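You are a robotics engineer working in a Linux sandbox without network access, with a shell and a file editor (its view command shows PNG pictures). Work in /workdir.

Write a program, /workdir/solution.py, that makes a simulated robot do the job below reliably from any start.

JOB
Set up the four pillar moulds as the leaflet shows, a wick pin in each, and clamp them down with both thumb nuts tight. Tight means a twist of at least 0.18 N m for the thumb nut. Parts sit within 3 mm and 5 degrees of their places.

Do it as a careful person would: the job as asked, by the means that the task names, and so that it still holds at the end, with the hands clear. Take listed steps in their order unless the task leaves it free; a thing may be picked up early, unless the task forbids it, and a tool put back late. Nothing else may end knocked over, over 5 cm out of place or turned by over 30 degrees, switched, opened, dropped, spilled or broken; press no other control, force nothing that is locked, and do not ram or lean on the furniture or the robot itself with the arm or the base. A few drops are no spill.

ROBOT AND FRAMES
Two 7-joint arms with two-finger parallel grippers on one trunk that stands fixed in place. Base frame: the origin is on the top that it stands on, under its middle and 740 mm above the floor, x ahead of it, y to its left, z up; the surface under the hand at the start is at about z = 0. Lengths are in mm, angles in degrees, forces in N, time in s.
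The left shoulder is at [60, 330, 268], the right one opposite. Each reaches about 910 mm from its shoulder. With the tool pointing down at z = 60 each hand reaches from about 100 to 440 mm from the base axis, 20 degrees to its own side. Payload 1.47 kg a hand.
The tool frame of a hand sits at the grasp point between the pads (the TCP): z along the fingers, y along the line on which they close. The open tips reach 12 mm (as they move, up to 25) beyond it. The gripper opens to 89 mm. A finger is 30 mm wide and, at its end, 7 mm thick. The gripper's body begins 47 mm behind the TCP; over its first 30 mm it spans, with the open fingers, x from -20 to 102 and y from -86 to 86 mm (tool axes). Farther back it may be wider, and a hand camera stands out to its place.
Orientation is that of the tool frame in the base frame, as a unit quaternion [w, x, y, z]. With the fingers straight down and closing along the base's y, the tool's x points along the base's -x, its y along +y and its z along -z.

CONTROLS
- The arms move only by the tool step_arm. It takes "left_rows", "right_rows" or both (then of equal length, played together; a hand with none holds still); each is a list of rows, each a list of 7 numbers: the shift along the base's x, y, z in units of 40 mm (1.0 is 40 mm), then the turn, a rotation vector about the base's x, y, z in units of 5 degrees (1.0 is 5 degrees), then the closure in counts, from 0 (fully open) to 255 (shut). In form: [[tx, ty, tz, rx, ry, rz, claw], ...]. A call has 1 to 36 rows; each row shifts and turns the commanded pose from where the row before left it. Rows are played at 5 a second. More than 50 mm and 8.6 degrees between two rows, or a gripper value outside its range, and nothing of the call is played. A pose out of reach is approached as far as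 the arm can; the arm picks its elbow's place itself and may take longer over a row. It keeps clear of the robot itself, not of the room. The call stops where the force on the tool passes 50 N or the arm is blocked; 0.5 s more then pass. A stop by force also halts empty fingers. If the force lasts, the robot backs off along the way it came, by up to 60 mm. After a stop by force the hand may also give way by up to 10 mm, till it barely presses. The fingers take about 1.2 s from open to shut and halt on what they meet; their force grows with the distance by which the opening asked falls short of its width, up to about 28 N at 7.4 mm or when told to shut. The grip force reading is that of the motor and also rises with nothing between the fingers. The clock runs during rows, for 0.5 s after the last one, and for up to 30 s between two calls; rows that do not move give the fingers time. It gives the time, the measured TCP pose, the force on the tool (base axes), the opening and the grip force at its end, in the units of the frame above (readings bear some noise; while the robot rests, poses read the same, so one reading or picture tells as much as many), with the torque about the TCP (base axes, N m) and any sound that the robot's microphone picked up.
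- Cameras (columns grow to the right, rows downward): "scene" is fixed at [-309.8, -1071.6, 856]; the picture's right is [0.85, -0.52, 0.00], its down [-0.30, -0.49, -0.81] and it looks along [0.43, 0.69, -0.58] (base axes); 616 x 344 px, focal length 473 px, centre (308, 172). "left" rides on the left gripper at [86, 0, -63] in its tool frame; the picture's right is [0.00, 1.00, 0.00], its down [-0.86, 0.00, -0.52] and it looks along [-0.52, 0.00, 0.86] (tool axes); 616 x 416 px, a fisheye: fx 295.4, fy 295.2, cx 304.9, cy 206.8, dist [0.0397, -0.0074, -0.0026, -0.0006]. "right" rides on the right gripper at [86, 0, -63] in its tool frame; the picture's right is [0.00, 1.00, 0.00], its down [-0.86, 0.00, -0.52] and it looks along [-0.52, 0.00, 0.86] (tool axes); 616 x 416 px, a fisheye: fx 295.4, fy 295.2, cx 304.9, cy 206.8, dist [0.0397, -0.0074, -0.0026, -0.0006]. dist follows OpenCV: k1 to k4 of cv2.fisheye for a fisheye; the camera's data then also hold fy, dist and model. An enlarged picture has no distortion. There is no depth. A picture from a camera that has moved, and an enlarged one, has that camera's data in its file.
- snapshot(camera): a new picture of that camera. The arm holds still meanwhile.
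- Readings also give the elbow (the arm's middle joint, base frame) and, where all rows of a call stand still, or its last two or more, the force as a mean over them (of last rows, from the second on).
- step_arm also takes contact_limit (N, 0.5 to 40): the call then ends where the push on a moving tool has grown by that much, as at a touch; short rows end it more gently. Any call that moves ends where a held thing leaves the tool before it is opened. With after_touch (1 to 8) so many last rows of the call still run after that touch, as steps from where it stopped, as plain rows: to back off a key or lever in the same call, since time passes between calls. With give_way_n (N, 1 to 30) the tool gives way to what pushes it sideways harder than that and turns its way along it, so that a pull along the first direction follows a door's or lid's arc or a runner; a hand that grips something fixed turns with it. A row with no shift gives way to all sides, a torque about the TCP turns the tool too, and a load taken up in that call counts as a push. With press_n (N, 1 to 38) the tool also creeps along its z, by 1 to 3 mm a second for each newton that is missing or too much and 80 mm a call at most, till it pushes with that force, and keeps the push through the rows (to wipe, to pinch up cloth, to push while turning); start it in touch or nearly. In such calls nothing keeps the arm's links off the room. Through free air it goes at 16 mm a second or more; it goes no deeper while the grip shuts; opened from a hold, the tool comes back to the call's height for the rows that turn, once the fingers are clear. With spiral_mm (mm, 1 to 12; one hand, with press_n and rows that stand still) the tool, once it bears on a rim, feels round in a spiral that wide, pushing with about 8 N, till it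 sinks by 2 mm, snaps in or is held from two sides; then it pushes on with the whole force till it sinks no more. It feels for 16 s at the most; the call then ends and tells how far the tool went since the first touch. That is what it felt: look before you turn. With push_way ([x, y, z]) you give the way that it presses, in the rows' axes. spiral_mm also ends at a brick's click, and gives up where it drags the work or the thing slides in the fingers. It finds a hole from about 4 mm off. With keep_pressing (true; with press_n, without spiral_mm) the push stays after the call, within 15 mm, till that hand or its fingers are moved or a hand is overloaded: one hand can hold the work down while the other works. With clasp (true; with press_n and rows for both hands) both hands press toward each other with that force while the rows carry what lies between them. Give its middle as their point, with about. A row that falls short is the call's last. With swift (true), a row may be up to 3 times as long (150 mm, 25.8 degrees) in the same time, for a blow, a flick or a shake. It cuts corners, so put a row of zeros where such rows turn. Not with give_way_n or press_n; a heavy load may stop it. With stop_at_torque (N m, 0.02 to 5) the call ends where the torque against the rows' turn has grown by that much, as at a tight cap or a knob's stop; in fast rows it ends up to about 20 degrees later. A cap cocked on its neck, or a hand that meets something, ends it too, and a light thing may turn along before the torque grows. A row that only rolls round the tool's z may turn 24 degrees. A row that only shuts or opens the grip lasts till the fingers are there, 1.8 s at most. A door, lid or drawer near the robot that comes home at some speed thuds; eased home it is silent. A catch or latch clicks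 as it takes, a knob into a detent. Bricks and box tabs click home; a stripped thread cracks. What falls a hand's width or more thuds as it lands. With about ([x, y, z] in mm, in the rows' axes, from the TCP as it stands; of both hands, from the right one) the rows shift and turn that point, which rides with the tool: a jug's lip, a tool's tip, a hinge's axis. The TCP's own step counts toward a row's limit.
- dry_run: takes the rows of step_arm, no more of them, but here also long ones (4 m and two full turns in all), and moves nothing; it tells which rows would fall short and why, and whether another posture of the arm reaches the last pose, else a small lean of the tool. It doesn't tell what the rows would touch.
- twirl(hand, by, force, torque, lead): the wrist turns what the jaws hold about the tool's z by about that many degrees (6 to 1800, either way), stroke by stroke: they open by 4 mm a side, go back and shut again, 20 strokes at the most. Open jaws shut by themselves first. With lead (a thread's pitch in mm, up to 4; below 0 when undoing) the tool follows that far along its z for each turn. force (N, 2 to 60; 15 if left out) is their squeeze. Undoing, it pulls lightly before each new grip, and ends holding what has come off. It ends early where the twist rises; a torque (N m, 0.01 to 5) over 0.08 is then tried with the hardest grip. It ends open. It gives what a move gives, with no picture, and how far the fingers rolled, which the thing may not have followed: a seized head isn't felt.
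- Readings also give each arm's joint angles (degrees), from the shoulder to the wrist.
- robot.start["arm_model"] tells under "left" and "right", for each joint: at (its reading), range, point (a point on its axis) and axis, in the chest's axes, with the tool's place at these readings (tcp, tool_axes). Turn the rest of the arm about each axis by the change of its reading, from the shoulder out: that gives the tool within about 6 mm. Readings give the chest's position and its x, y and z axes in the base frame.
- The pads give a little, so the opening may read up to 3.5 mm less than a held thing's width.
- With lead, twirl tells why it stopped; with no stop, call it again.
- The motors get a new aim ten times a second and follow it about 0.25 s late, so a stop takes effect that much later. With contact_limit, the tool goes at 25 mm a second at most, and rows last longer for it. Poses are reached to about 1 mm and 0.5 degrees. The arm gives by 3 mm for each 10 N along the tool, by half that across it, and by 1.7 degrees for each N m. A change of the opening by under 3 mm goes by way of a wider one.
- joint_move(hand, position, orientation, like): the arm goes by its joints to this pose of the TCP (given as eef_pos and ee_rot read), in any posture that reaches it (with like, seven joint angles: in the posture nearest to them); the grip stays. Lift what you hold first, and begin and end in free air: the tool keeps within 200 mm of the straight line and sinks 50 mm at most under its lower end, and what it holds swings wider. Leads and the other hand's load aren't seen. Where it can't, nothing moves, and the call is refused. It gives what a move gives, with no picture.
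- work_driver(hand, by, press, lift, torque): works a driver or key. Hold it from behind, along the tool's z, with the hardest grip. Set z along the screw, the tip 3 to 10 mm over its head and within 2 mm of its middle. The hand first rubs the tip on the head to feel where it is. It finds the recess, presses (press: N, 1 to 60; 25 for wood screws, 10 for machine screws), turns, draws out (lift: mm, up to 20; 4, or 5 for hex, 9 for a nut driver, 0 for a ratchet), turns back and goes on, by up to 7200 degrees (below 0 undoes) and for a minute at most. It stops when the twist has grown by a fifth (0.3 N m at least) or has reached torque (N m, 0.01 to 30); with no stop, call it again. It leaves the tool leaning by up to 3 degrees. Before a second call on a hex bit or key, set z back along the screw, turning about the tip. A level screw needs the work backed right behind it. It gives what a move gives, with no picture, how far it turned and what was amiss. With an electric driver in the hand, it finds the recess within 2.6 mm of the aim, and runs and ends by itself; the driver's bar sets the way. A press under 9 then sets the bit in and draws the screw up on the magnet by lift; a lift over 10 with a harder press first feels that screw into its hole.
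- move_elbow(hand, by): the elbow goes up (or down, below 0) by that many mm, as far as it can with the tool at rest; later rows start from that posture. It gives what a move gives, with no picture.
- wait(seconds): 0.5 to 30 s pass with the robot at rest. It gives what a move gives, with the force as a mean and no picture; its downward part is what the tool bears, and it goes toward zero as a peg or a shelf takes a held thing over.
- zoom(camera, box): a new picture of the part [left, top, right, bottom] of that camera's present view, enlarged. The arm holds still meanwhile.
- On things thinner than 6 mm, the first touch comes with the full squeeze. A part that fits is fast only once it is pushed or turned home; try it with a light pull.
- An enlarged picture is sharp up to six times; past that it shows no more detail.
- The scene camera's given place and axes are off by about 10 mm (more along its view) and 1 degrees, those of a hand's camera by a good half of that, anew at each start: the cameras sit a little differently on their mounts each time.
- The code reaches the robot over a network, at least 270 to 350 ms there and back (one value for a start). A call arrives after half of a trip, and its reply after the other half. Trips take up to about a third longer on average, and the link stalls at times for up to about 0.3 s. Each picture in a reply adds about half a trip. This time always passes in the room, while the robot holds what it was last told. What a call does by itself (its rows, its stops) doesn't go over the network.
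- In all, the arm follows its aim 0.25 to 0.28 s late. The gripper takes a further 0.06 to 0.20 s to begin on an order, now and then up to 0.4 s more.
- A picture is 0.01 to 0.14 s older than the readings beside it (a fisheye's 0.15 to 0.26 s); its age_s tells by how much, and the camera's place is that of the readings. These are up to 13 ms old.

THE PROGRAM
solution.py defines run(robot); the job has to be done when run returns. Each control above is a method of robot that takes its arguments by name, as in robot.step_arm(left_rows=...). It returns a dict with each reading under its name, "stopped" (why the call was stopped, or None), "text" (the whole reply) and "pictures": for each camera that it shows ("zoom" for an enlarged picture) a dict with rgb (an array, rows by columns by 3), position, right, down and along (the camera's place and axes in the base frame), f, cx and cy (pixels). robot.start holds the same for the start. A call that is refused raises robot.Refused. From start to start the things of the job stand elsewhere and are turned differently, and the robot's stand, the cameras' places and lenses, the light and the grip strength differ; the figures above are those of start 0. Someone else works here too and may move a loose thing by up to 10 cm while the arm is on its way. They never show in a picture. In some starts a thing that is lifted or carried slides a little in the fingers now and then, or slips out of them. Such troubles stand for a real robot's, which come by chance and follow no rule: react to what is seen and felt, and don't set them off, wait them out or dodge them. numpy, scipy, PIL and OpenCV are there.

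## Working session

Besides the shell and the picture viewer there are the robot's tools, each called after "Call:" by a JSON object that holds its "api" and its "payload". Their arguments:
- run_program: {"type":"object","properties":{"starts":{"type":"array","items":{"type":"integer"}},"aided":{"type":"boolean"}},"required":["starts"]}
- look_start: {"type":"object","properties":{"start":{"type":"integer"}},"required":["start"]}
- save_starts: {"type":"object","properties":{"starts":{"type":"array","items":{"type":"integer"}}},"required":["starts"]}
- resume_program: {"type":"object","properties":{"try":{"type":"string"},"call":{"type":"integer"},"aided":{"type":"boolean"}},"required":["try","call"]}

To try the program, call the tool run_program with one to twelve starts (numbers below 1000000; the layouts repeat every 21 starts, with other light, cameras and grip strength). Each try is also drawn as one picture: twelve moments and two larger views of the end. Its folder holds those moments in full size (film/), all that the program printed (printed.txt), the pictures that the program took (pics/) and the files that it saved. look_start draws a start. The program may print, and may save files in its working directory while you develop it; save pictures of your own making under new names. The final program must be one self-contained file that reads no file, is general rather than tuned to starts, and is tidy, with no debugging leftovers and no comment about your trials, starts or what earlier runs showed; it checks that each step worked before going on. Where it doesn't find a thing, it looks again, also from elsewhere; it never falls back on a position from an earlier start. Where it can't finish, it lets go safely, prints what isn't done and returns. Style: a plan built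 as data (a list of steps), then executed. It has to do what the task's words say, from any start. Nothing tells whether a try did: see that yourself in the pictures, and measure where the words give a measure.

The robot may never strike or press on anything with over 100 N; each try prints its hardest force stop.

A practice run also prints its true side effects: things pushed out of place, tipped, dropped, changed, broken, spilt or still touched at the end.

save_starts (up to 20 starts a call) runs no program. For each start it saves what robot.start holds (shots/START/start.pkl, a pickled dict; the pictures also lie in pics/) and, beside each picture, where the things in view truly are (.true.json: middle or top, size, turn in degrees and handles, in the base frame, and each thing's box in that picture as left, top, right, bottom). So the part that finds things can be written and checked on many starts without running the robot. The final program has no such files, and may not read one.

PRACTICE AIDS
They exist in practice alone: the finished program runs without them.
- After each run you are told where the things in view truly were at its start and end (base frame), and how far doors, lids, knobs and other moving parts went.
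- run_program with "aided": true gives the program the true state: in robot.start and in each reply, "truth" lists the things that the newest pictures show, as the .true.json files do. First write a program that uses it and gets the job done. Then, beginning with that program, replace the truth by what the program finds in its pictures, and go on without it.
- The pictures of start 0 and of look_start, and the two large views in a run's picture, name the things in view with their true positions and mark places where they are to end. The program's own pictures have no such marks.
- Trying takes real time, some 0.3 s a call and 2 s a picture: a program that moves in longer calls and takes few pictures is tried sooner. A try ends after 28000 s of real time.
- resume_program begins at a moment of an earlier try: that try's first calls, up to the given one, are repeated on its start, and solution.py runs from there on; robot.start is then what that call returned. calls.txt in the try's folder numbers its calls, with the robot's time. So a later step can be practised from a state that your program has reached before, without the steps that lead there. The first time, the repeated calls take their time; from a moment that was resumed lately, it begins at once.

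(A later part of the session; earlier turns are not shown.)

```bash
cd /workdir; cat src/h_hands.py src/i_survey.py
```

```text
# --------------------------------------------------- carrying and setting down

MIRROR = {"left": 1, "right": -1}
SAFE_Z = 118.0       # finger tips at this height pass over every loose part
FLAT = [SHIFT_X, SHIFT_Y]
TIPPING_ROLL = 53.0  # the bar tips off its side at 41 degrees


class Unclear(Trouble):
    """A picture does not tell how a part sits in the fingers."""


class Astray(Trouble):
    """A part is not where it was thought to be."""

    def __init__(self, part):
        super().__init__(f"the {part} is not where it was")
        self.part = part


def rest_pose(side):
    return tool_pose([200, 700 * MIRROR[side], 380], -110 * MIRROR[side])


class Hands:
    """Both arms, one at work and the other out of the way, and what the working one holds."""

    def __init__(self, robot, scene):
        self.link, self.scene = Link(robot), scene
        self.arms = {side: Arm(self.link, side) for side in SIDES}
        self.arm = None
        self.load = self.hold = None       # the part in the hand, and its pose in the tool frame

    def unfold(self):
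        """Bring both arms from wherever they are to their rest poses."""
        for arm in self.arms.values():
            arm.move(Pose([*arm.pose.at[:2], max(arm.pose.at[2], 360)], arm.pose.axes))
        waiting = [side for side in SIDES[::-1] if not self.arms[side].jump(rest_pose(side))]
        if not all(self.arms[side].jump(rest_pose(side)) for side in waiting):
            raise Trouble("the arms found no way to their rest poses")

    def park(self):
        if self.arm and not self.try_travel(rest_pose(self.arm.side)):
            self.rise(380)
            if not self.arm.jump(rest_pose(self.arm.side)):
                raise Trouble(f"the {self.arm.side} arm found no way aside")
        self.arm = None

    def use(self, side):
        if self.arm is not self.arms[side]:
            self.park()
        self.arm = self.arms[side]

    def rise(self, height):
        """Go straight up."""
        pose = self.arm.pose
        if pose.at[2] < height:
            self.arm.play(self.arm.rows_along([pose.shifted(UP * min(20, height - pose.at[2]))], 10))
            self.arm.play(self.arm.rows_along([Pose([*pose.at[:2], height], pose.axes)]))

    def body(self):
        """Points all over the hand and its load, in the tool frame."""
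        points = hand_points(round(max(self.arm.opening, FULL_OPENING - CLAW_STEP * self.arm.claw)), 10)
        return np.vstack([points, self.hold.apply(surface(self.load.hulls(), 8))]) if self.load else points

    def route(self, goal, onward=()):
        """A clear way to a pose from which the arm can go on through the `onward` poses, or None."""
        arm = self.arm
        for _, poses in zip(range(3), routes(self.scene, arm.side, arm.pose, goal, self.body(), [self.load])):
            if arm.reaches([*poses[::1 + len(poses) // 12], *poses[-2:], *onward]):
                return poses
        return None

    def try_travel(self, goal, onward=()):
        poses = self.route(goal, onward)
        if poses:
            self.arm.move(*poses)
        return bool(poses)

    def travel(self, goal):
        if not self.try_travel(goal):
            raise Trouble(f"the {self.arm.side} arm found no route")

    def look_at(self, points, yaws, height=75.0):
        """An enlarged picture of these points from above, with the first of the tool yaws that will do; or None."""
        self.arm.aim_fingers(FULL_OPENING)
        middle = [*(points.min(axis=0) + points.max(axis=0))[:2] / 2, max(points[:, 2].max() + height, 175)]
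        for yaw in yaws:
            goal = tool_pose(middle + turn_z(yaw) @ [15, 0, 0], yaw)
            if 8 < spin(self.arm.side, goal) < 352 and self.scene.room(goal.apply(self.body()), self.scene.blocks()) > 10 \
                    and self.try_travel(goal):
                return self.arm.zoom(points)
        return None

    def sight(self, part, pick):
        """Find a part under the hand anew; gives the view and the pose for the grip, moved along with the part."""
        view = self.arm.snapshot()
        freedoms, spans = (ways(part.pose, "y"), [2]) if part.kind == "bar" else (FLAT, [5, 5])
        found = fit(part.shape, part.pose, [view], freedoms, spans, self.scene.blocks([part]))
        log("see", part, found.pose.at - part.pose.at, found.quality, view=view, items=[(part.shape, found.pose)])
        if found.quality < 0.5:
            raise Astray(part)
        pick, part.pose = pick.shifted(found.pose.at - part.pose.at), found.pose
        return view, pick

    def approach(self, options):
        """Go over the part by the first of the grasps that the arm can carry through, and give that one."""
        first = options[0].side
        for grasp in [*[option for option in options if option.side == first][:5], *options[:12]]:
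            self.use(grasp.side)
            self.arm.aim_fingers(open_width(grasp.part, 7))
            lowest = grasp.pick.apply(self.body())[:, 2].min()
            onward = [grasp.pick]
            if grasp.drop:
                onward += [*arc(grasp.side, grasp.pick, grasp.drop, 230, 0)[::6], grasp.drop.shifted(UP * 90), grasp.drop]
            if self.try_travel(grasp.pick.shifted(UP * (max(SAFE_Z, grasp.part.top + 10) - lowest)), onward):
                log("==", grasp.part, grasp.side, grasp.cost, tool_yaw(grasp.pick), 180 - grasp.pick.lean, self.link.readings["time"])
                return grasp
        return None

    def take(self, grasp, review):
        """Take a part from the pose over it; `review` is shown the picture of its surroundings."""
        part, arm = grasp.part, self.arm
        view, pick = self.sight(part, grasp.pick)
        review(view, part)
        over = UP * (part.top + 8 - pick.apply(self.body())[:, 2].min())
        if arm.pose.at[2] > (pick.at + over)[2] + 30:
            arm.move(pick.shifted(over))
            _, pick = self.sight(part, pick)
        arm.settle(pick.shifted(over), 0.7)
        if arm.feel(pick, 6):
            if arm.pose.at[2] > pick.at[2] + 2.5:
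                raise Astray(part)
            arm.move(arm.pose.shifted(0.5 * UP))
        arm.set_fingers(0)
        log("grip", arm.opening, arm.reading("finger_force"), arm.pose.at - pick.at, arm.reading("ft_force"))
        if abs(arm.opening + 1.2 - part.width) > 3.2:
            raise Astray(part)
        self.load, self.hold = part, arm.pose.inverse() @ part.pose
        if part.kind == "tube" and self.hold.lean < 90:
            self.hold = part.flipped(self.hold)
        self.hold.at[1] -= self.hold.apply(UP * part.height / 2)[1]
        arm.move(arm.pose.shifted(UP * 12), stride=6)

    @property
    def load_pose(self):
        return self.arm.pose @ self.hold

    def holds_on(self):
        return self.arm.opening > self.load.width - 4

    def measure_load(self):
        """Find how the part sits in the fingers now, as it may have slid."""
        part, points = self.load, self.load.outline(self.load_pose)
        if not self.holds_on():
            raise Astray(part)
        view = self.arm.snapshot() if part.kind == "bar" else self.arm.zoom(np.vstack([points, points - UP * 14]))
        view.open_pixels = view.frame_mask()
        tool = view.tool
        pads, across = tool.apply(UP * 12), tool.axes[:, 1]
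        names = {"pin": "zy", "bar": "zyY", "nut": "zyY"}.get(part.kind, "zyYx")     # what the picture can tell apart

        def attempt(names, slide, rock, span):
            pose = Pose(pads - UP * slide, turn(across * rock)) @ (tool @ self.hold).shifted(-pads)
            freedoms = dict(z=SHIFT_Z, y=ways(tool, "y")[0], x=ways(tool, "x")[0],
                            Y=[*np.cross(np.radians(across), pose.at - pads), *across])
            spans = dict(z=span, y=0, x=0.6 * span, Y=span)
            return fit(part.shape, pose, [view], [freedoms[name] for name in names], [spans[name] for name in names], guesses=3)

        slides = [slide for slide in (0, 7, 14, 21, 28) if slide <= part.height * 0.8 + 4]
        fits = [attempt(names, 0, 0, 0)]
        if fits[0].quality < 0.85:
            fits += [attempt(names, slide, 0, 5) for slide in slides]
        if max(found.quality for found in fits) < (0.5 if part.kind == "pin" else 0.85):
            fits += [attempt("zyY" if part.kind == "pin" else names, slide, rock, 5)
                     for slide in slides[:2] for rock in (0, 8, -8)]
        found = max(fits, key=lambda found: found.quality - 0.06 * min(np.linalg.norm(found.pose.at - fits[0].pose.at), 1.4))
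        hold = tool.inverse() @ found.pose
        log("hold", hold.at - self.hold.at, turn_between(self.hold.axes, hold.axes), fits[0].quality, found.quality, view=view, items=[(part.shape, found.pose)])
        if found.quality < 0.5:
            raise Unclear(f"the {part} does not sit well in the fingers")
        self.hold = hold

    def look_past_load(self, points):
        """An enlarged picture of these points, with the load blanked from it."""
        view = self.arm.zoom(points)
        view.blank(view.open_pixels, self.load.hulls(), self.load_pose)
        return view

    def tool_for(self, seat, like):
        """The tool pose near `like` that brings the load upright onto a seat."""
        held = like @ self.hold
        axes = turn(unit(np.cross(held.axes[:, 2], UP)) * held.lean) @ held.axes
        if self.load.kind == "bar":
            axes = turn_z(held.yaw + wrap(2 * (seat.yaw - held.yaw)) / 2)
        return Pose(seat.at, axes) @ self.hold.inverse()

    def let_go(self):
        """Open the fingers and draw them off the load, first along themselves if one lies under it."""
        part, arm = self.load, self.arm
        part.pose, self.load = self.load_pose, None
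        rolled = abs(arm.pose.axes[2, 1]) > 0.3
        arm.set_fingers(open_width(part, 3 if rolled else 5))
        start = arm.pose.shifted(-arm.pose.axes[:, 2] * 18 * rolled)
        clear = start.shifted(UP * (part.top + 6 - start.apply(self.body())[:, 2].min()))
        arm.play(arm.rows_along([start, clear][not rolled:], 4 if rolled else 12) + [[0, 0, 0.6, 0, 0, 0, arm.claw]])

    def landings(self):
        """Orientations of the tool in which the load can be stood on the table.

        That is upright if the tool can tilt so far, else on its edge; a bar held on its side
        is leant past its tipping point, so that it settles on its broad face.
        """
        axis = self.hold.axes[:, 2]
        if self.load.kind == "bar" and abs(axis[1]) > 0.7:
            return [turn([roll, 0, 0]) @ POINTING_DOWN for roll in (-TIPPING_ROLL, TIPPING_ROLL)]
        tilt = np.degrees(np.arctan2(axis[0], -axis[2]))
        return [turn_y(tilt if abs(tilt) < 65 else tilt - 90 * np.sign(tilt)) @ POINTING_DOWN]

    def resting(self, spot, axes):
        """The pose in which a tool of this orientation brings its load down on a spot of the table."""
        load = Pose(0 * UP, axes) @ self.hold
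        fingers = hand_points(open_width(self.load, 3), 5) @ axes[2]
        low = min(self.load.outline(load)[:, 2].min(), fingers.min() - 1.2)
        return Pose([*(spot - load.apply(UP * self.load.height / 2))[:2], -low], axes)

    def put_aside(self):
        """Set the load down on a free spot of the table."""
        part, scene, arm = self.load, self.scene, self.arm
        body, blocks = self.hold.apply(surface(part.hulls(), 8)), scene.blocks([part])
        for spot in free_spots(scene, part, scene.plate.pose.at)[:90:3]:
            tools = [self.resting(spot, turn_z(yaw) @ axes) for axes in self.landings() for yaw in range(0, 360, 10)]
            tools = [tool for tool in tools if tool.apply(body)[:, 2].min() < 9 and scene.room(tool.apply(body) + UP, blocks) > 15]
            for drop, _ in sorted(rated(scene, part, arm.side, tools, 3, spot), key=lambda option: option[1])[:9:4]:
                if self.try_travel(drop.shifted(UP * 110), [drop]):
                    return self.lower_onto(spot, drop)
        raise Trouble(f"there is no place to put the {part} down")

    def lower_onto(self, spot, drop):
        part, arm = self.load, self.arm
        try:
            self.measure_load()
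        except Unclear:
            pass                                  # it is let down by touch all the same
        options = [turn_z(tool_yaw(drop)) @ axes for axes in self.landings()]
        down = self.resting(spot, min(options, key=lambda axes: np.linalg.norm(turn_between(axes, drop.axes))))
        arm.move(down.shifted(UP * 30), stride=25)
        arm.settle(down.shifted(UP * 30), 0.8)
        standing = part.outline(down @ self.hold)[:, 2].min() < 0.5
        arm.feel(down.shifted(-UP * 5 * standing), 4, 2.5)
        self.let_go()
        part.pose = part.pose.shifted(-UP * part.outline(part.pose)[:, 2].min())
        if part.kind == "bar":
            part.pose = Pose(part.middle * [1, 1, 0], turn_z(part.pose.yaw))


# ---------------------------------------------------------------- the survey

STATIONS = [(330, 520, 200), (130, 560, 130), (450, 430, 60), (590, 400, 180), (330, 250, 180), (170, 100, 170),
            (350, 0, 90), (430, 130, 20)]        # x, y and tool yaw of the left camera; the right one's are mirrored
STATION_Z, STATION_TILT = 410.0, 20.0


def station_pose(side, station, twist):
    x, y, yaw = station
    tool = tool_pose(np.zeros(3), (yaw + twist) * MIRROR[side], STATION_TILT)
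    return tool.shifted([x, y * MIRROR[side], STATION_Z] - tool.apply(CAMERA_ON_TOOL.at))


def station_views(hands, twist=0, near=None, count=2 * len(STATIONS)):
    """Pictures from over the table: from all stations, or from those nearest to a point."""
    poses = [(side, station_pose(side, station, twist)) for side in SIDES[::-1] for station in STATIONS]
    if near is not None:
        reach = sorted(apart(pose.at, near) for _, pose in poses)[count - 1]
        poses = [(side, pose) for side, pose in poses if apart(pose.at, near) <= reach]
    views = []
    for side, pose in sorted(poses, key=lambda item: hands.arms[item[0]] is not hands.arm):
        hands.use(side)
        hands.arm.aim_fingers(FULL_OPENING)
        if hands.try_travel(pose):
            views.append(hands.arm.snapshot())
            log("station", side, view=views[-1])
    return views


def close_views(hands, side):
    """Enlarged pictures of one coloured part from all round, to calibrate a camera on."""
    hands.use(side)
    rings = [part for part in hands.scene.parts if part.kind in RINGS]
    views = []
    for ring in sorted(rings, key=lambda ring: apart(ring.pose.at, (270, 30 * MIRROR[side])))[:3]:
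        direction = heading(ring.pose.at - SHOULDER[side])
        points = ring.pose.apply(np.concatenate(ring.hulls()) * 1.3)
        for angle in (30, 130, 230, 330):
            view = hands.look_at(points, [direction + angle], 160)
            if view and fit(ring.shape, ring.pose, [view], FLAT, [5, 5]).quality > 0.5:
                views.append(view)
                log("close", side, view=view, items=[(ring.shape, ring.pose)])
        if len(views) >= 3:
            break
    return views


def survey(hands):
    """Calibrate the cameras and find the kit, the leaflet and whatever else takes up room."""
    scene, mounts = hands.scene, [arm.mount for arm in hands.arms.values()]
    hands.unfold()
    views = station_views(hands)
    rings = rough_rings(views)
    learn_mounts(mounts, views, rings, ((16, 0.3), (6, 0.5), (3, 0.7)))
    groups = [[Part(kind, colour) for kind in RINGS for colour in COLOURS], [Part("plate")],
              [Part("tube", colour) for colour in COLOURS], [Part("bar")], [Part("pin") for _ in range(4)],
              [Part("nut") for _ in range(2)]]
    parts, scene.leaflet = [], find_leaflet(views)
    for twist in (35, -35, None):
        for index, group in enumerate(groups):
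            groups[index] = locate(group, views, parts, clear_of_leaflet(scene.leaflet, MAP) > 10)
            parts += [part for part in group if part not in groups[index]]
        missing = [str(part) for group in groups for part in group]
        if not missing:
            break
        if twist is None:
            raise Stuck(f"not found: {', '.join(missing)}")
        views += station_views(hands, twist)
    scene.parts = parts
    log("leaflet", scene.leaflet.at, scene.leaflet.yaw)
    scene.clutter = Clutter(views, parts, scene.leaflet)
    for side in sorted(SIDES, key=lambda side: side != hands.arm.side):
        views += close_views(hands, side)
    learn_mounts(mounts, views, [part for part in parts if part.kind in RINGS], ((5, 0.6), (1.5, 0.7)))
    log("mounts", *[mount.error for mount in mounts])
```

```bash
cd /workdir; cat src/j_job.py src/k_plan.py; cat dev/lib.py dev/lg.sh dev/ov.py dev/ed.py
```

```text
# ----------------------------------------------------------------- the steps

SUPPORT = {"pin": "foot", "tube": "foot", "cap": "tube"}
TIGHT = 0.28         # N m, well over the 0.18 that count as tight
SEATED = 2.2         # a part that is no higher than this over its seat is home


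class Job:
    """The state of the work, and the actions that the plan's steps name."""

    def __init__(self, robot):
        self.scene = Scene()
        self.hands = Hands(robot, self.scene)
        self.filled = {}         # the part in each place, by its kind and that place
        self.vouched = []        # parts that were found again where a review had doubted them
        self.decoys = []         # places where something only looked like a part from afar

    def seat(self, kind, place):
        along = 0 if kind == "bar" else place if kind == "nut" else RECESS_AT[place]
        return self.scene.plate.pose @ Pose([along, 0, SEAT_Z[kind]])

    def loose(self):
        return [part for part in self.scene.parts if part not in self.filled.values() and part is not self.hands.load]

    def exposed(self):
        """The parts that no other covers."""
        stacks = {place: part for (_, place), part in self.filled.items()}
        return self.loose() + list(stacks.values())

    def move_plate(self, pose):
        change = pose @ self.scene.plate.pose.inverse()
        for part in [self.scene.plate, *self.filled.values()]:
            part.pose = change @ part.pose

    def move_stud(self, along, at):
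        """Take the plate to lie with one stud at this place, and the other as near to its own as can be."""
        direction = unit((at - self.scene.plate.pose.apply([-along, 0, 0])) * [1, 1, 0]) * np.sign(along)
        self.move_plate(Pose(at * [1, 1, 0] - along * direction, turn_z(heading(direction))))

    def presence(self, part, views, span=3):
        """How well a part shows where it is thought to be; 1 if these views do not show that place."""
        freedoms = [*FLAT, TURN_Z] if part.kind in ("plate", "bar") or not part.upright else FLAT
        found = fit(part.shape, part.pose, nearest_views(views, part.pose, 3), freedoms, [span, span, 1][:len(freedoms)],
                    self.scene.blocks([part]))
        return found.quality if found.scans and max(scan.share for scan in found.scans) > 0.5 else 1.0

    def review(self, view, target):
        """Make sure that the parts round one that is about to be taken have not been moved."""
        for part in self.loose():
            if part is not target and part not in self.vouched and apart(part.pose.at, target.pose.at) < 180:
                quality = self.presence(part, [view])
                log("review", part, quality, quiet=quality > 0.5, view=view if quality < 0.5 else None, items=[(part.shape, part.pose)])
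                if quality < 0.25:
                    raise Astray(part)

    def look_again(self, lost):
        """Find a part that has gone astray, and any other that is no longer in its place."""
        hands, plate, views, was = self.hands, self.scene.plate, [], lost.pose
        for twist, count in ((0, 4), (35, 16), (-35, 16)):
            views += station_views(hands, twist, was.at, count)
            if self.presence(plate, views) < 0.45 or lost is plate:
                found = Part("plate")
                if not locate([found], views):
                    self.move_plate(found.pose)
            strays = [part for part in self.exposed() if part is not plate and (part is lost or self.presence(part, views) < 0.35)]
            before = {part: part.pose for part in strays}
            free = np.all([np.ones(MAP.shape[:2], bool)] + [np.linalg.norm(MAP - at, axis=2) > 25 for at in self.decoys], axis=0)
            missing = locate(strays, views, [part for part in self.scene.parts if part not in strays], free)
            log("again", lost, [str(part) for part in strays], [str(part) for part in missing])
            for part in strays:
                if apart(part.pose.at, before[part].at) > 6:
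                    self.filled = {key: value for key, value in self.filled.items() if value is not part}
            self.scene.clutter.forget(strays)
            if not any(part in self.loose() for part in missing):
                break
        else:
            raise Stuck(f"the {missing[0]} is nowhere to be seen")
        if apart(lost.pose.at, was.at) < 6:
            if lost in self.vouched:
                self.decoys.append(was.at * [1, 1, 0])
            self.vouched.append(lost)

    def recover(self, trouble):
        """Get the hand free and the picture of the scene right after something went wrong."""
        hands = self.hands
        lost = trouble.part if isinstance(trouble, Astray) else None
        if hands.load and not hands.holds_on():
            lost, hands.load.pose = hands.load, hands.load_pose
            hands.load = None
        elif hands.load is None and hands.arm.claw > 250:
            hands.arm.set_fingers(open_width(lost, 7) if lost else FULL_OPENING)
        hands.rise(190 if hands.load is None else 250)
        if hands.load:
            hands.put_aside()
        if lost:
            self.look_again(lost)

    # -- fetching

    def fetch(self, kind, colour, seat):
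        """Take a loose part of this kind, by a grasp that also suits its seat; gives the tool pose there."""
        hands = self.hands
        parts = [part for part in self.loose() if part.kind == kind and part.colour in (None, colour)]
        busy = hands.arm and hands.arm.side
        for _ in range(3):
            if kind == "bar":
                self.study_bar(parts[0])
            tilts = (0,) if kind == "nut" else [tilt for tilt in TILTS if abs(tilt) <= 20]
            options = [grasps(self.scene, part, seat, tilts, busy) for part in parts if part.upright]
            options = min(filter(None, options), key=lambda options: options[0].cost, default=None)
            grasp = options and options[0].cost < 45 and hands.approach(options)
            if grasp:
                hands.take(grasp, self.review)
                return grasp.drop
            self.shift(parts)
        raise Trouble(f"no grasp brings the {parts[0]} to its place")

    def shift(self, parts):
        """Stand one of these parts on a free spot, where it is easier to take."""
        hands = self.hands
        options = [grasps(self.scene, part, None, TILTS, hands.arm and hands.arm.side) for part in parts]
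        for choice in sorted(filter(None, options), key=lambda options: options[0].cost):
            grasp = hands.approach(choice)
            if grasp:
                hands.take(grasp, self.review)
                return hands.put_aside()
        raise Trouble(f"the fingers cannot get at the {parts[0]}")

    def study_bar(self, bar):
        """Look closely at both ends of the bar from both sides, to tell just how it lies."""
        hands, views = self.hands, []
        middle = bar.pose.apply(UP * bar.height / 2)
        hands.use("left" if middle[1] > 0 else "right")
        for end, side in ((-1, 1), (1, 1), (1, -1), (-1, -1)):
            points = bar.outline(bar.pose)[np.concatenate(bar.hulls())[:, 0] * end > 90]
            yaws = bar.pose.yaw + side * np.array([90, 60, 120, 30, 150])
            views.append(hands.look_at(np.vstack([points + 10, points - 10]), yaws, 140))
        views = [view for view in views if view]
        level = Pose(middle, turn_z(bar.pose.yaw))
        fits = [fit(bar.shape, level @ Pose(UP * (z - middle[2]), turn([roll, pitch, 0])) @ Pose(-7 * UP), views,
                    ways(level, *"xyzZYX"), [5, 4, 4, 0, 0, 0], self.scene.blocks([bar]))
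                for roll in (0, 90) for z, pitch in ((7, 0), (21, 0), (15, 3), (15, -3))]
        found = max(fits, key=lambda found: found.quality)
        for view in views:
            log("study", found.pose.at, found.pose.yaw, found.pose.lean, [round(f.quality, 2) for f in fits], view=view, items=[(bar.shape, found.pose)])
        if found.quality < 0.45:
            raise Astray(bar)
        bar.pose = found.pose

    def study_studs(self):
        """Look closely at the tops of both studs, and take the plate's place from them."""
        hands = self.hands
        hands.use("left" if self.scene.of_kind("bar")[0].pose.at[1] > 0 else "right")
        for along in (-STUD_AT, STUD_AT):
            top = self.scene.plate.pose @ Pose([along, 0, STUD_TOP])
            points = top.apply([[10, 10, 0], [-10, -10, 0], [10, -10, -24], [-10, 10, -24]])
            view = hands.look_at(points, tool_yaw(hands.arm.pose) + np.array([0, 45, -45, 90, -90, 180]), 60)
            found = fit(STUD_SHAPE, top, [view] if view else [], FLAT, [6, 6], guesses=3)
            log("stud", found.pose.at - top.at, found.quality, view=view, items=[(STUD_SHAPE, found.pose)])
            if found.quality < 0.45:
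                raise Astray(self.scene.plate)
            self.move_stud(along, found.pose.at)

    # -- setting in

    def find_seat(self, kind, place):
        """The seat's pose, as a picture from over it shows what the part goes into."""
        seat, plate = self.seat(kind, place), self.scene.plate
        if kind == "bar":
            return seat
        support = self.filled.get((SUPPORT.get(kind), place), plate)
        shape, pose = (STUD_SHAPE, seat.shifted(UP * (STUD_TOP - seat.at[2]))) if kind == "nut" else (support.shape, support.pose)
        view = self.hands.look_past_load(Pose([*seat.at[:2], ENTRY_Z[kind]]).apply(36 * np.vstack([np.eye(3), -np.eye(3)]) * [1, 1, 0.5]))
        blocks = [block for block in self.scene.blocks([self.hands.load, support]) if not block.is_under(seat.at)]
        found = fit(shape, pose, [view], FLAT, [5, 5], blocks, guesses=3)
        log("seat", found.pose.at - pose.at, found.quality, found.points, view=view, items=[(shape, found.pose)])
        if found.quality < 0.45:
            raise Astray(support)
        if kind == "nut":
            self.move_stud(place, found.pose.at)
        elif support is plate:
            self.move_plate(plate.pose.shifted(found.pose.at - pose.at))
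        else:
            support.pose = found.pose
            return Pose([*support.pose.at[:2], seat.at[2]], seat.axes)
        return self.seat(kind, place)

    def bring(self, kind, place, drop):
        """Carry the load over its seat and let it down till it touches; gives the seat."""
        hands, arm, seat = self.hands, self.hands.arm, self.seat(kind, place)
        entry = ENTRY_Z[kind] - SEAT_Z[kind]
        stack = max([ENTRY_Z[kind]] + [block.top for block in self.scene.blocks([hands.load]) if block.is_under(seat.at)])
        hover = hands.tool_for(seat, drop).shifted(UP * (stack + 30 - seat.at[2]))
        if apart(arm.pose.at, hover.at) < 12:
            arm.move(arm.pose.shifted(UP * (hover.at[2] - arm.pose.at[2])), hover, stride=15)
        else:
            hands.travel(hover)
        hands.measure_load()
        seat = self.find_seat(kind, place)
        seated = hands.tool_for(seat, drop)
        if not rated(self.scene, hands.load, arm.side, [seated.shifted(UP)], 3, seat.at):
            raise Trouble(f"the {hands.load} has slid too far in the fingers")
        ready = seated.shifted(UP * (entry + 4))
        arm.move(Pose([*ready.at[:2], arm.pose.at[2] - 3], ready.axes), ready, stride=25)
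        arm.settle(ready)
        log("ready", arm.pose.at - ready.at, turn_between(ready.axes, arm.pose.axes))
        arm.feel(seated.shifted(-UP * 6), 5, 2.5)
        log("touch", arm.pose.at - seated.at, arm.reading("ft_force"))
        return seat

    def push_home(self, seat, search):
        """Tell whether the load is on its seat, after a light push and, if allowed, a search by touch."""
        hands, arm, kind = self.hands, self.hands.arm, self.hands.load.kind

        def gap():
            return hands.load_pose.at[2] - seat.at[2]

        if gap() > SEATED / 2:
            arm.still(4, press_n=8, push_way=[0, 0, -1])
            log("press", gap(), arm.reading("ft_force"))
        if gap() > ENTRY_Z[kind] - SEAT_Z[kind] - 1.5 and search:
            arm.still(2, press_n=10, spiral_mm=3, push_way=[0, 0, -1])
            log("spiral", gap(), arm.reading("ft_force"), self.hands.link.readings["stopped"])
        if not hands.holds_on():
            raise Astray(hands.load)
        return -3 < gap() <= SEATED

    def confirm(self, part, seat):
        """See that a part which was let go stands on its seat."""
        hands, points = self.hands, part.outline(seat)
        for angle in (None, 70, -140):
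            if part.kind == "bar":
                view = hands.look_at(points[::1], [seat.yaw + 90, seat.yaw - 90], 110 + (angle or 0) / 3) and hands.arm.snapshot()
            else:
                view = hands.arm.zoom(points) if angle is None else hands.look_at(points, [tool_yaw(hands.arm.pose) + angle])
            blocks = [block for block in self.scene.blocks([part]) if not block.is_under(seat.at)]
            found = fit(part.shape, part.pose, [view] if view else [], [*FLAT, SHIFT_Z, TURN_X, TURN_Y], [2, 2, 3, 0, 0], blocks, 4)
            log("check", found.pose.at - seat.at, found.pose.lean, found.quality, view=view, items=[(part.shape, found.pose)])
            if found.quality > 0.55 and np.linalg.norm((found.pose.at - seat.at) * [1, 1, 0.8]) < 3 and found.pose.lean < 4:
                part.pose = fit(part.shape, seat, [view], FLAT, [1.5, 1.5], blocks).pose if part.kind != "bar" else seat
                return
        if found.quality < 0.7:
            raise Astray(part)
        part.pose = found.pose
        raise Trouble(f"the {part} is not on its seat")

    def insert(self, kind, place):
        """Fetch a part and put it on its seat, where the hand still holds it; gives the part and the seat."""
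        drop = self.fetch(kind, place, self.seat(kind, place))
        part = self.hands.load
        for attempt in range(4):
            seat = self.bring(kind, place, drop)
            if self.push_home(seat, attempt > 0):
                return part, Pose(seat.at, turn_z(self.hands.load_pose.yaw))
        raise Trouble(f"the {part} would not go in")

    def set_in(self, kind, place):
        """Put a part of this kind in its place."""
        if kind == "bar":
            self.study_studs()
        part, seat = self.insert(kind, place)
        self.hands.let_go()
        self.confirm(part, seat)
        self.filled[kind, place] = part

    # -- the nuts

    def gauge(self, place):
        """Find the nut under the open fingers from two sides; gives how far it stands over the bar."""
        arm, nut = self.hands.arm, self.filled["nut", place]
        points = np.vstack([nut.outline(nut.pose) + 5 * way for way in (-1, 1)])
        views = [arm.zoom(points)]
        arm.play(arm.rows_along([arm.pose.nudged(TURN_Z * (100 if spin(arm.side, arm.pose) < 180 else -100))]))
        views.append(arm.zoom(points))
        found = fit(nut.shape, nut.pose, views, [*FLAT, SHIFT_Z], [6, 6, 6], guesses=3)
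        for view in views:
            log("gauge", found.pose.at - nut.pose.at, found.pose.at[2], found.quality, view=view, items=[(nut.shape, found.pose)])
        if found.quality < 0.45:
            raise Astray(nut)
        self.move_stud(place, found.pose.at)
        nut.pose = found.pose
        return nut.pose.at[2] - CLAMPED_Z

    def go_to_nut(self, place):
        """Bring the open fingers over a nut on its stud, unless they are round it."""
        hands, nut = self.hands, self.filled["nut", place]
        if not hands.arm or apart(hands.arm.pose.at, nut.pose.at) > 8 or hands.arm.pose.at[2] > nut.top + 30:
            options = grasps(self.scene, nut, None, (0,), hands.arm and hands.arm.side)
            if not options or not hands.approach(options):
                raise Trouble("the fingers cannot get at the nut")
            self.gauge(place)

    def turn_nut(self, place, degrees, **options):
        """Put the fingers round a nut and turn it; tells whether the twist rose, and how far it has yet to go."""
        arm, nut = self.hands.arm, self.filled["nut", place]
        grip = grip_pose(nut, Pose(nut.pose.at, turn_z(tool_yaw(arm.pose))), GRIP_Z["nut"], 0)
        arm.feel(grip, 6)
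        arm.settle(grip, 0.5)
        stopped = arm.twirl(degrees, **options) or ""
        return "twist" in stopped or "too hard" in stopped, self.gauge(place)

    def screw_on(self, kind, place):
        """Put a nut on its stud and start it on the thread."""
        nut, seat = self.insert(kind, place)
        nut.pose, self.hands.load = seat, None
        self.filled[kind, place] = nut
        self.hands.arm.twirl(450)
        self.gauge(place)

    def run_down(self, kind, place):
        """Screw a nut down till it all but meets the bar; alone, it would lever the other end up."""
        self.go_to_nut(place)
        gap = self.filled[kind, place].pose.at[2] - CLAMPED_Z
        for _ in range(8):
            if gap < 1.1:
                return
            bound, gap = self.turn_nut(place, min(900, 360 * (gap - 0.6) / PITCH))
            if bound and gap > 3:
                _, gap = self.turn_nut(place, -400)
            elif bound:
                return
        raise Trouble("the nut does not run down its thread")

    def tighten(self, kind, place):
        self.go_to_nut(place)
        for _ in range(3):
            bound, gap = self.turn_nut(place, 720, torque=TIGHT)
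            if bound and gap < 2:
                return
        raise Trouble("the nut does not come tight")


# ------------------------------------------------------------------ the plan

@dataclass(eq=False)
class Step:
    action: object       # the method of Job that does it
    kind: str
    place: object = None
    done: bool = False

    def __str__(self):
        where = {-STUD_AT: " at the red end", STUD_AT: " at the blue end", None: ""}.get(self.place, f" of the {self.place} mould")
        return f"{self.action.__name__.replace('_', ' ')} the {self.kind}{where}"


def make_plan():
    """The leaflet's steps.  The nuts are tightened in turn, and the first once more."""
    return [*(Step(Job.set_in, kind, colour) for kind in ("foot", "pin", "tube", "cap") for colour in COLOURS),
            Step(Job.set_in, "bar"),
            *(Step(action, "nut", stud) for stud in (-STUD_AT, STUD_AT) for action in (Job.screw_on, Job.run_down)),
            *(Step(Job.tighten, "nut", stud) for stud in (STUD_AT, -STUD_AT, STUD_AT))]


ATTEMPTS = 6


def remaining(job, plan):
    """The steps still to do; one whose part is no longer in its place is open again."""
    for step in plan:
        step.done = (step.kind, step.place) in job.filled and (step.done or step.action in (Job.set_in, Job.screw_on))
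    return [step for step in plan if not step.done]


def work(job, plan):
    """Do the first open step till none is left."""
    failures = dict.fromkeys(plan, 0)
    trouble = None
    while remaining(job, plan):
        step = remaining(job, plan)[0]
        try:
            if trouble:
                job.recover(trouble)
                trouble = None
            else:
                log("STEP", step, job=job)
                step.action(job, step.kind, step.place)
                step.done = True
                job.vouched.clear()
        except Trouble as new:
            print(f"{step}: {new}")
            log("TROUBLE", new)
            trouble = new
            failures[step] += 1
            if failures[step] >= ATTEMPTS:
                raise Stuck(f"could not {step}") from new


def run(robot):
    job, plan = Job(robot), make_plan()
    try:
        survey(job.hands)
        work(job, plan)
        job.hands.rise(230)
        job.hands.park()
        print("The moulds are set up and clamped.")
    except (Stuck, Trouble, robot.Refused) as reason:
        print(f"Stopped: {reason}. Not done: {'; '.join(map(str, remaining(job, plan)[:1]))}.")
import glob,sys,os,pickle,time
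os.environ.setdefault('OMP_NUM_THREADS','1')
def log(*a,**k): pass
for f in sorted(glob.glob('/workdir/src/*.py')): exec(compile(open(f).read(),f,'exec'))
sys.path.insert(0,'/workdir/dev')
from truth import load
np.set_printoptions(precision=2,suppress=True,linewidth=170)
def overlay(view,items,scale=1):
    im=cv2.resize(view.rgb,None,fx=scale,fy=scale,interpolation=cv2.INTER_CUBIC).copy()
    m=cv2.resize(view.open_pixels,None,fx=scale,fy=scale,interpolation=cv2.INTER_NEAREST)
    cv2.drawContours(im,cv2.findContours(m,cv2.RETR_LIST,cv2.CHAIN_APPROX_NONE)[0],-1,(0,255,255),1)
    for shape,pose in items:
        P=shape.seen_from(pose.inverse().apply(view.eye.at),np.linalg.norm(view.eye.at-pose.at)<.45*view.focal[0])[0]
        for u,v in (view.project(pose.apply(P))+.5)*scale-.5:
            if 0<=u<im.shape[1] and 0<=v<im.shape[0]: cv2.circle(im,(int(round(u)),int(round(v))),1,(255,0,255),-1)
    return im
def save(ims,cols=3,out='/tmp/t.png'):
    h=max(i.shape[0] for i in ims); w=max(i.shape[1] for i in ims); cols=min(cols,len(ims)); rows=(len(ims)+cols-1)//cols
    W=np.zeros((h*rows,w*cols,3),np.uint8)
    for k,i in enumerate(ims):
        if i.ndim==2: i=np.dstack([i]*3)
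        W[k//cols*h:k//cols*h+i.shape[0],k%cols*w:k%cols*w+i.shape[1]]=np.clip(i,0,255)
    cv2.imwrite(out,W[...,::-1])

def getv(run,n):
    d=pickle.load(open(f'/workdir/runs/{run}/v{n:03d}.pkl','rb')); m=Mount(); m.error=d['error']; return View(d,m,d['opening']),[Pose(*p) for p in d['poses']]
def crop(v,items,c,half,scale):
    im=overlay(v,items,scale); u=(v.project(np.array(c,float))*scale).astype(int); h=half*scale
    im=cv2.copyMakeBorder(im,h,h,h,h,0); return im[max(u[1],0):u[1]+2*h,max(u[0],0):u[0]+2*h]
def survey_views(s):
    d,T=load(s); M={k:Mount() for k in SIDES}
    for k,e in pickle.load(open(f'/workdir/data/mount{s}.pkl','rb')).items(): M[k].error=e
    return [View(v['pic'],M[v['hand']]) for v in d['views']],T
def mosaic(V,z=0):
    L=[from_above(v,v.rgb,z) for v in V]; g=np.stack(np.meshgrid(MAP_X,MAP_Y),-1)
    D=np.array([np.where(seen,np.linalg.norm(g-v.eye.at[:2],axis=2),1e4) for v,(im,seen) in zip(V,L)])
    A=np.array([im for im,_ in L]); k=D.argmin(0)
    return np.take_along_axis(A,k[None,...,None],0)[0]*(D.min(0)<1e4)[...,None].astype(np.uint8)
def survey_parts(s):
    P,L=pickle.load(open(f'/workdir/data/parts{s}.pkl','rb')); return [Part(k,c,Pose(a,x)) for k,c,a,x in P],Pose(*L)
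def load_state(run,call):
    S=pickle.load(open(f'/workdir/runs/{run}/s{call:04d}.pkl','rb')); sc=Scene()
    sc.parts=[Part(k,c,Pose(*p)) for k,c,p in S['parts']]; sc.leaflet=Pose(*S['leaflet'])
    c=sc.clutter=Clutter.__new__(Clutter); c.map=MAP[::2,::2]; c.solid=np.unpackbits(S['solid'])[:np.prod(S['shape'])].reshape(S['shape'])>0; c.forget([])
    return sc,S
def height_map(sc):
    h=sc.clutter.solid.sum(0)*12; im=cv2.applyColorMap(np.uint8(np.clip(h,0,255)),cv2.COLORMAP_JET)[...,::-1].copy(); im[h==0]=255
    for b in sc.blocks()+ROBOT_BLOCKS: im[np.abs(b.beside(sc.clutter.map))<2.5]=0
    return cv2.resize(im,None,fx=2,fy=2,interpolation=cv2.INTER_NEAREST).transpose(1,0,2)[::-1,::-1]
def why(sc,part,side,tool,play=7):
    pts=np.vstack([tool.apply(hand_points(open_width(part,g),5)) for g in (0,play)])
    blocks=[b for b in sc.blocks([part]) if not b.is_under(part.pose.at)]
    back,along,up=sc.leaflet.inverse().apply(pts).T; s,c=np.sin(np.radians(LEAFLET_LEAN)),np.cos(np.radians(LEAFLET_LEAN))
    P=[posture(side,tool.shifted(UP*r)) for r in (0,160)]
    return dict(spin=spin(side,tool),parts=min(b.distance(pts).min() for b in blocks),robot=min(b.distance(pts).min() for b in ROBOT_BLOCKS),
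      leaf=outside(up*s-back*c,np.abs(along)-LEAFLET_HALF,up-LEAFLET_LENGTH*c).min()-3,wall=sc.leaflet.at[0]+LEAFLET_DEPTH-pts[:,0].max(),clut=sc.clutter.distance(pts).min(),
      arm=min(arm_room(side,pts+UP*r) for r in (0,110)),low=pts[:,2].min(),strain=max(p[1] for p in P) if all(P) else -1)
def run_views(run,S=None):
    V=[];sides=[]
    for l in open(f'/workdir/runs/{run}/log.txt'):
        if l.startswith('station'): sides.append((l.split()[1],int(l.split('[')[-1].split(']')[0])))
        elif l.startswith('found'): break
    M={s:Mount() for s in SIDES}
    for side,n in sides:
        v=getv(run,n)[0]; v.mount=M[side]
        if S: v.mount.error=S['arms'][side][0]; v.open_pixels=v.mask_hand()
        V.append(v)
    return V,M
def first_state(run): return load_state(run,int(sorted(glob.glob(f'/workdir/runs/{run}/s0*.pkl'))[0][-8:-4]))
#!/bin/bash
# lg.sh RUN [from-pattern] : compact log
f=/workdir/runs/$1/log.txt
if [ -n "$2" ]; then sed -n "/$2/,\$p" $f; else cat $f; fi | cut -c1-150 | grep -v "^station\|^close" | awk '/^dry/{d++; if(d<=1)print; next}{d=0; print}' | head -${3:-60}
import sys,cv2,numpy as np
# ov.py RUN cols n1 n2 ...
r=sys.argv[1]; cols=int(sys.argv[2]); ims=[cv2.imread(f'/workdir/runs/{r}/o{int(n):03d}.jpg') for n in sys.argv[3:]]
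sc=1 if len(ims)<=4 else .75
ims=[cv2.resize(i,None,fx=sc,fy=sc,interpolation=cv2.INTER_AREA) for i in ims if i is not None]
h=max(i.shape[0] for i in ims); w=max(i.shape[1] for i in ims); rows=(len(ims)+cols-1)//cols
W=np.zeros((h*rows,w*cols,3),np.uint8)
for k,i in enumerate(ims): W[k//cols*h:k//cols*h+i.shape[0],k%cols*w:k%cols*w+i.shape[1]]=i
cv2.imwrite('/tmp/t.png',W)
def sub(f,a,b):
    f='/workdir/src/'+f; s=open(f).read(); assert s.count(a)==1,(f,a,s.count(a)); open(f,'w').write(s.replace(a,b))
def between(f,a,b,new):
    f='/workdir/src/'+f; s=open(f).read(); i=s.index(a); j=s.index(b,i+1) if b else len(s); open(f,'w').write(s[:i]+new+s[j:])
```

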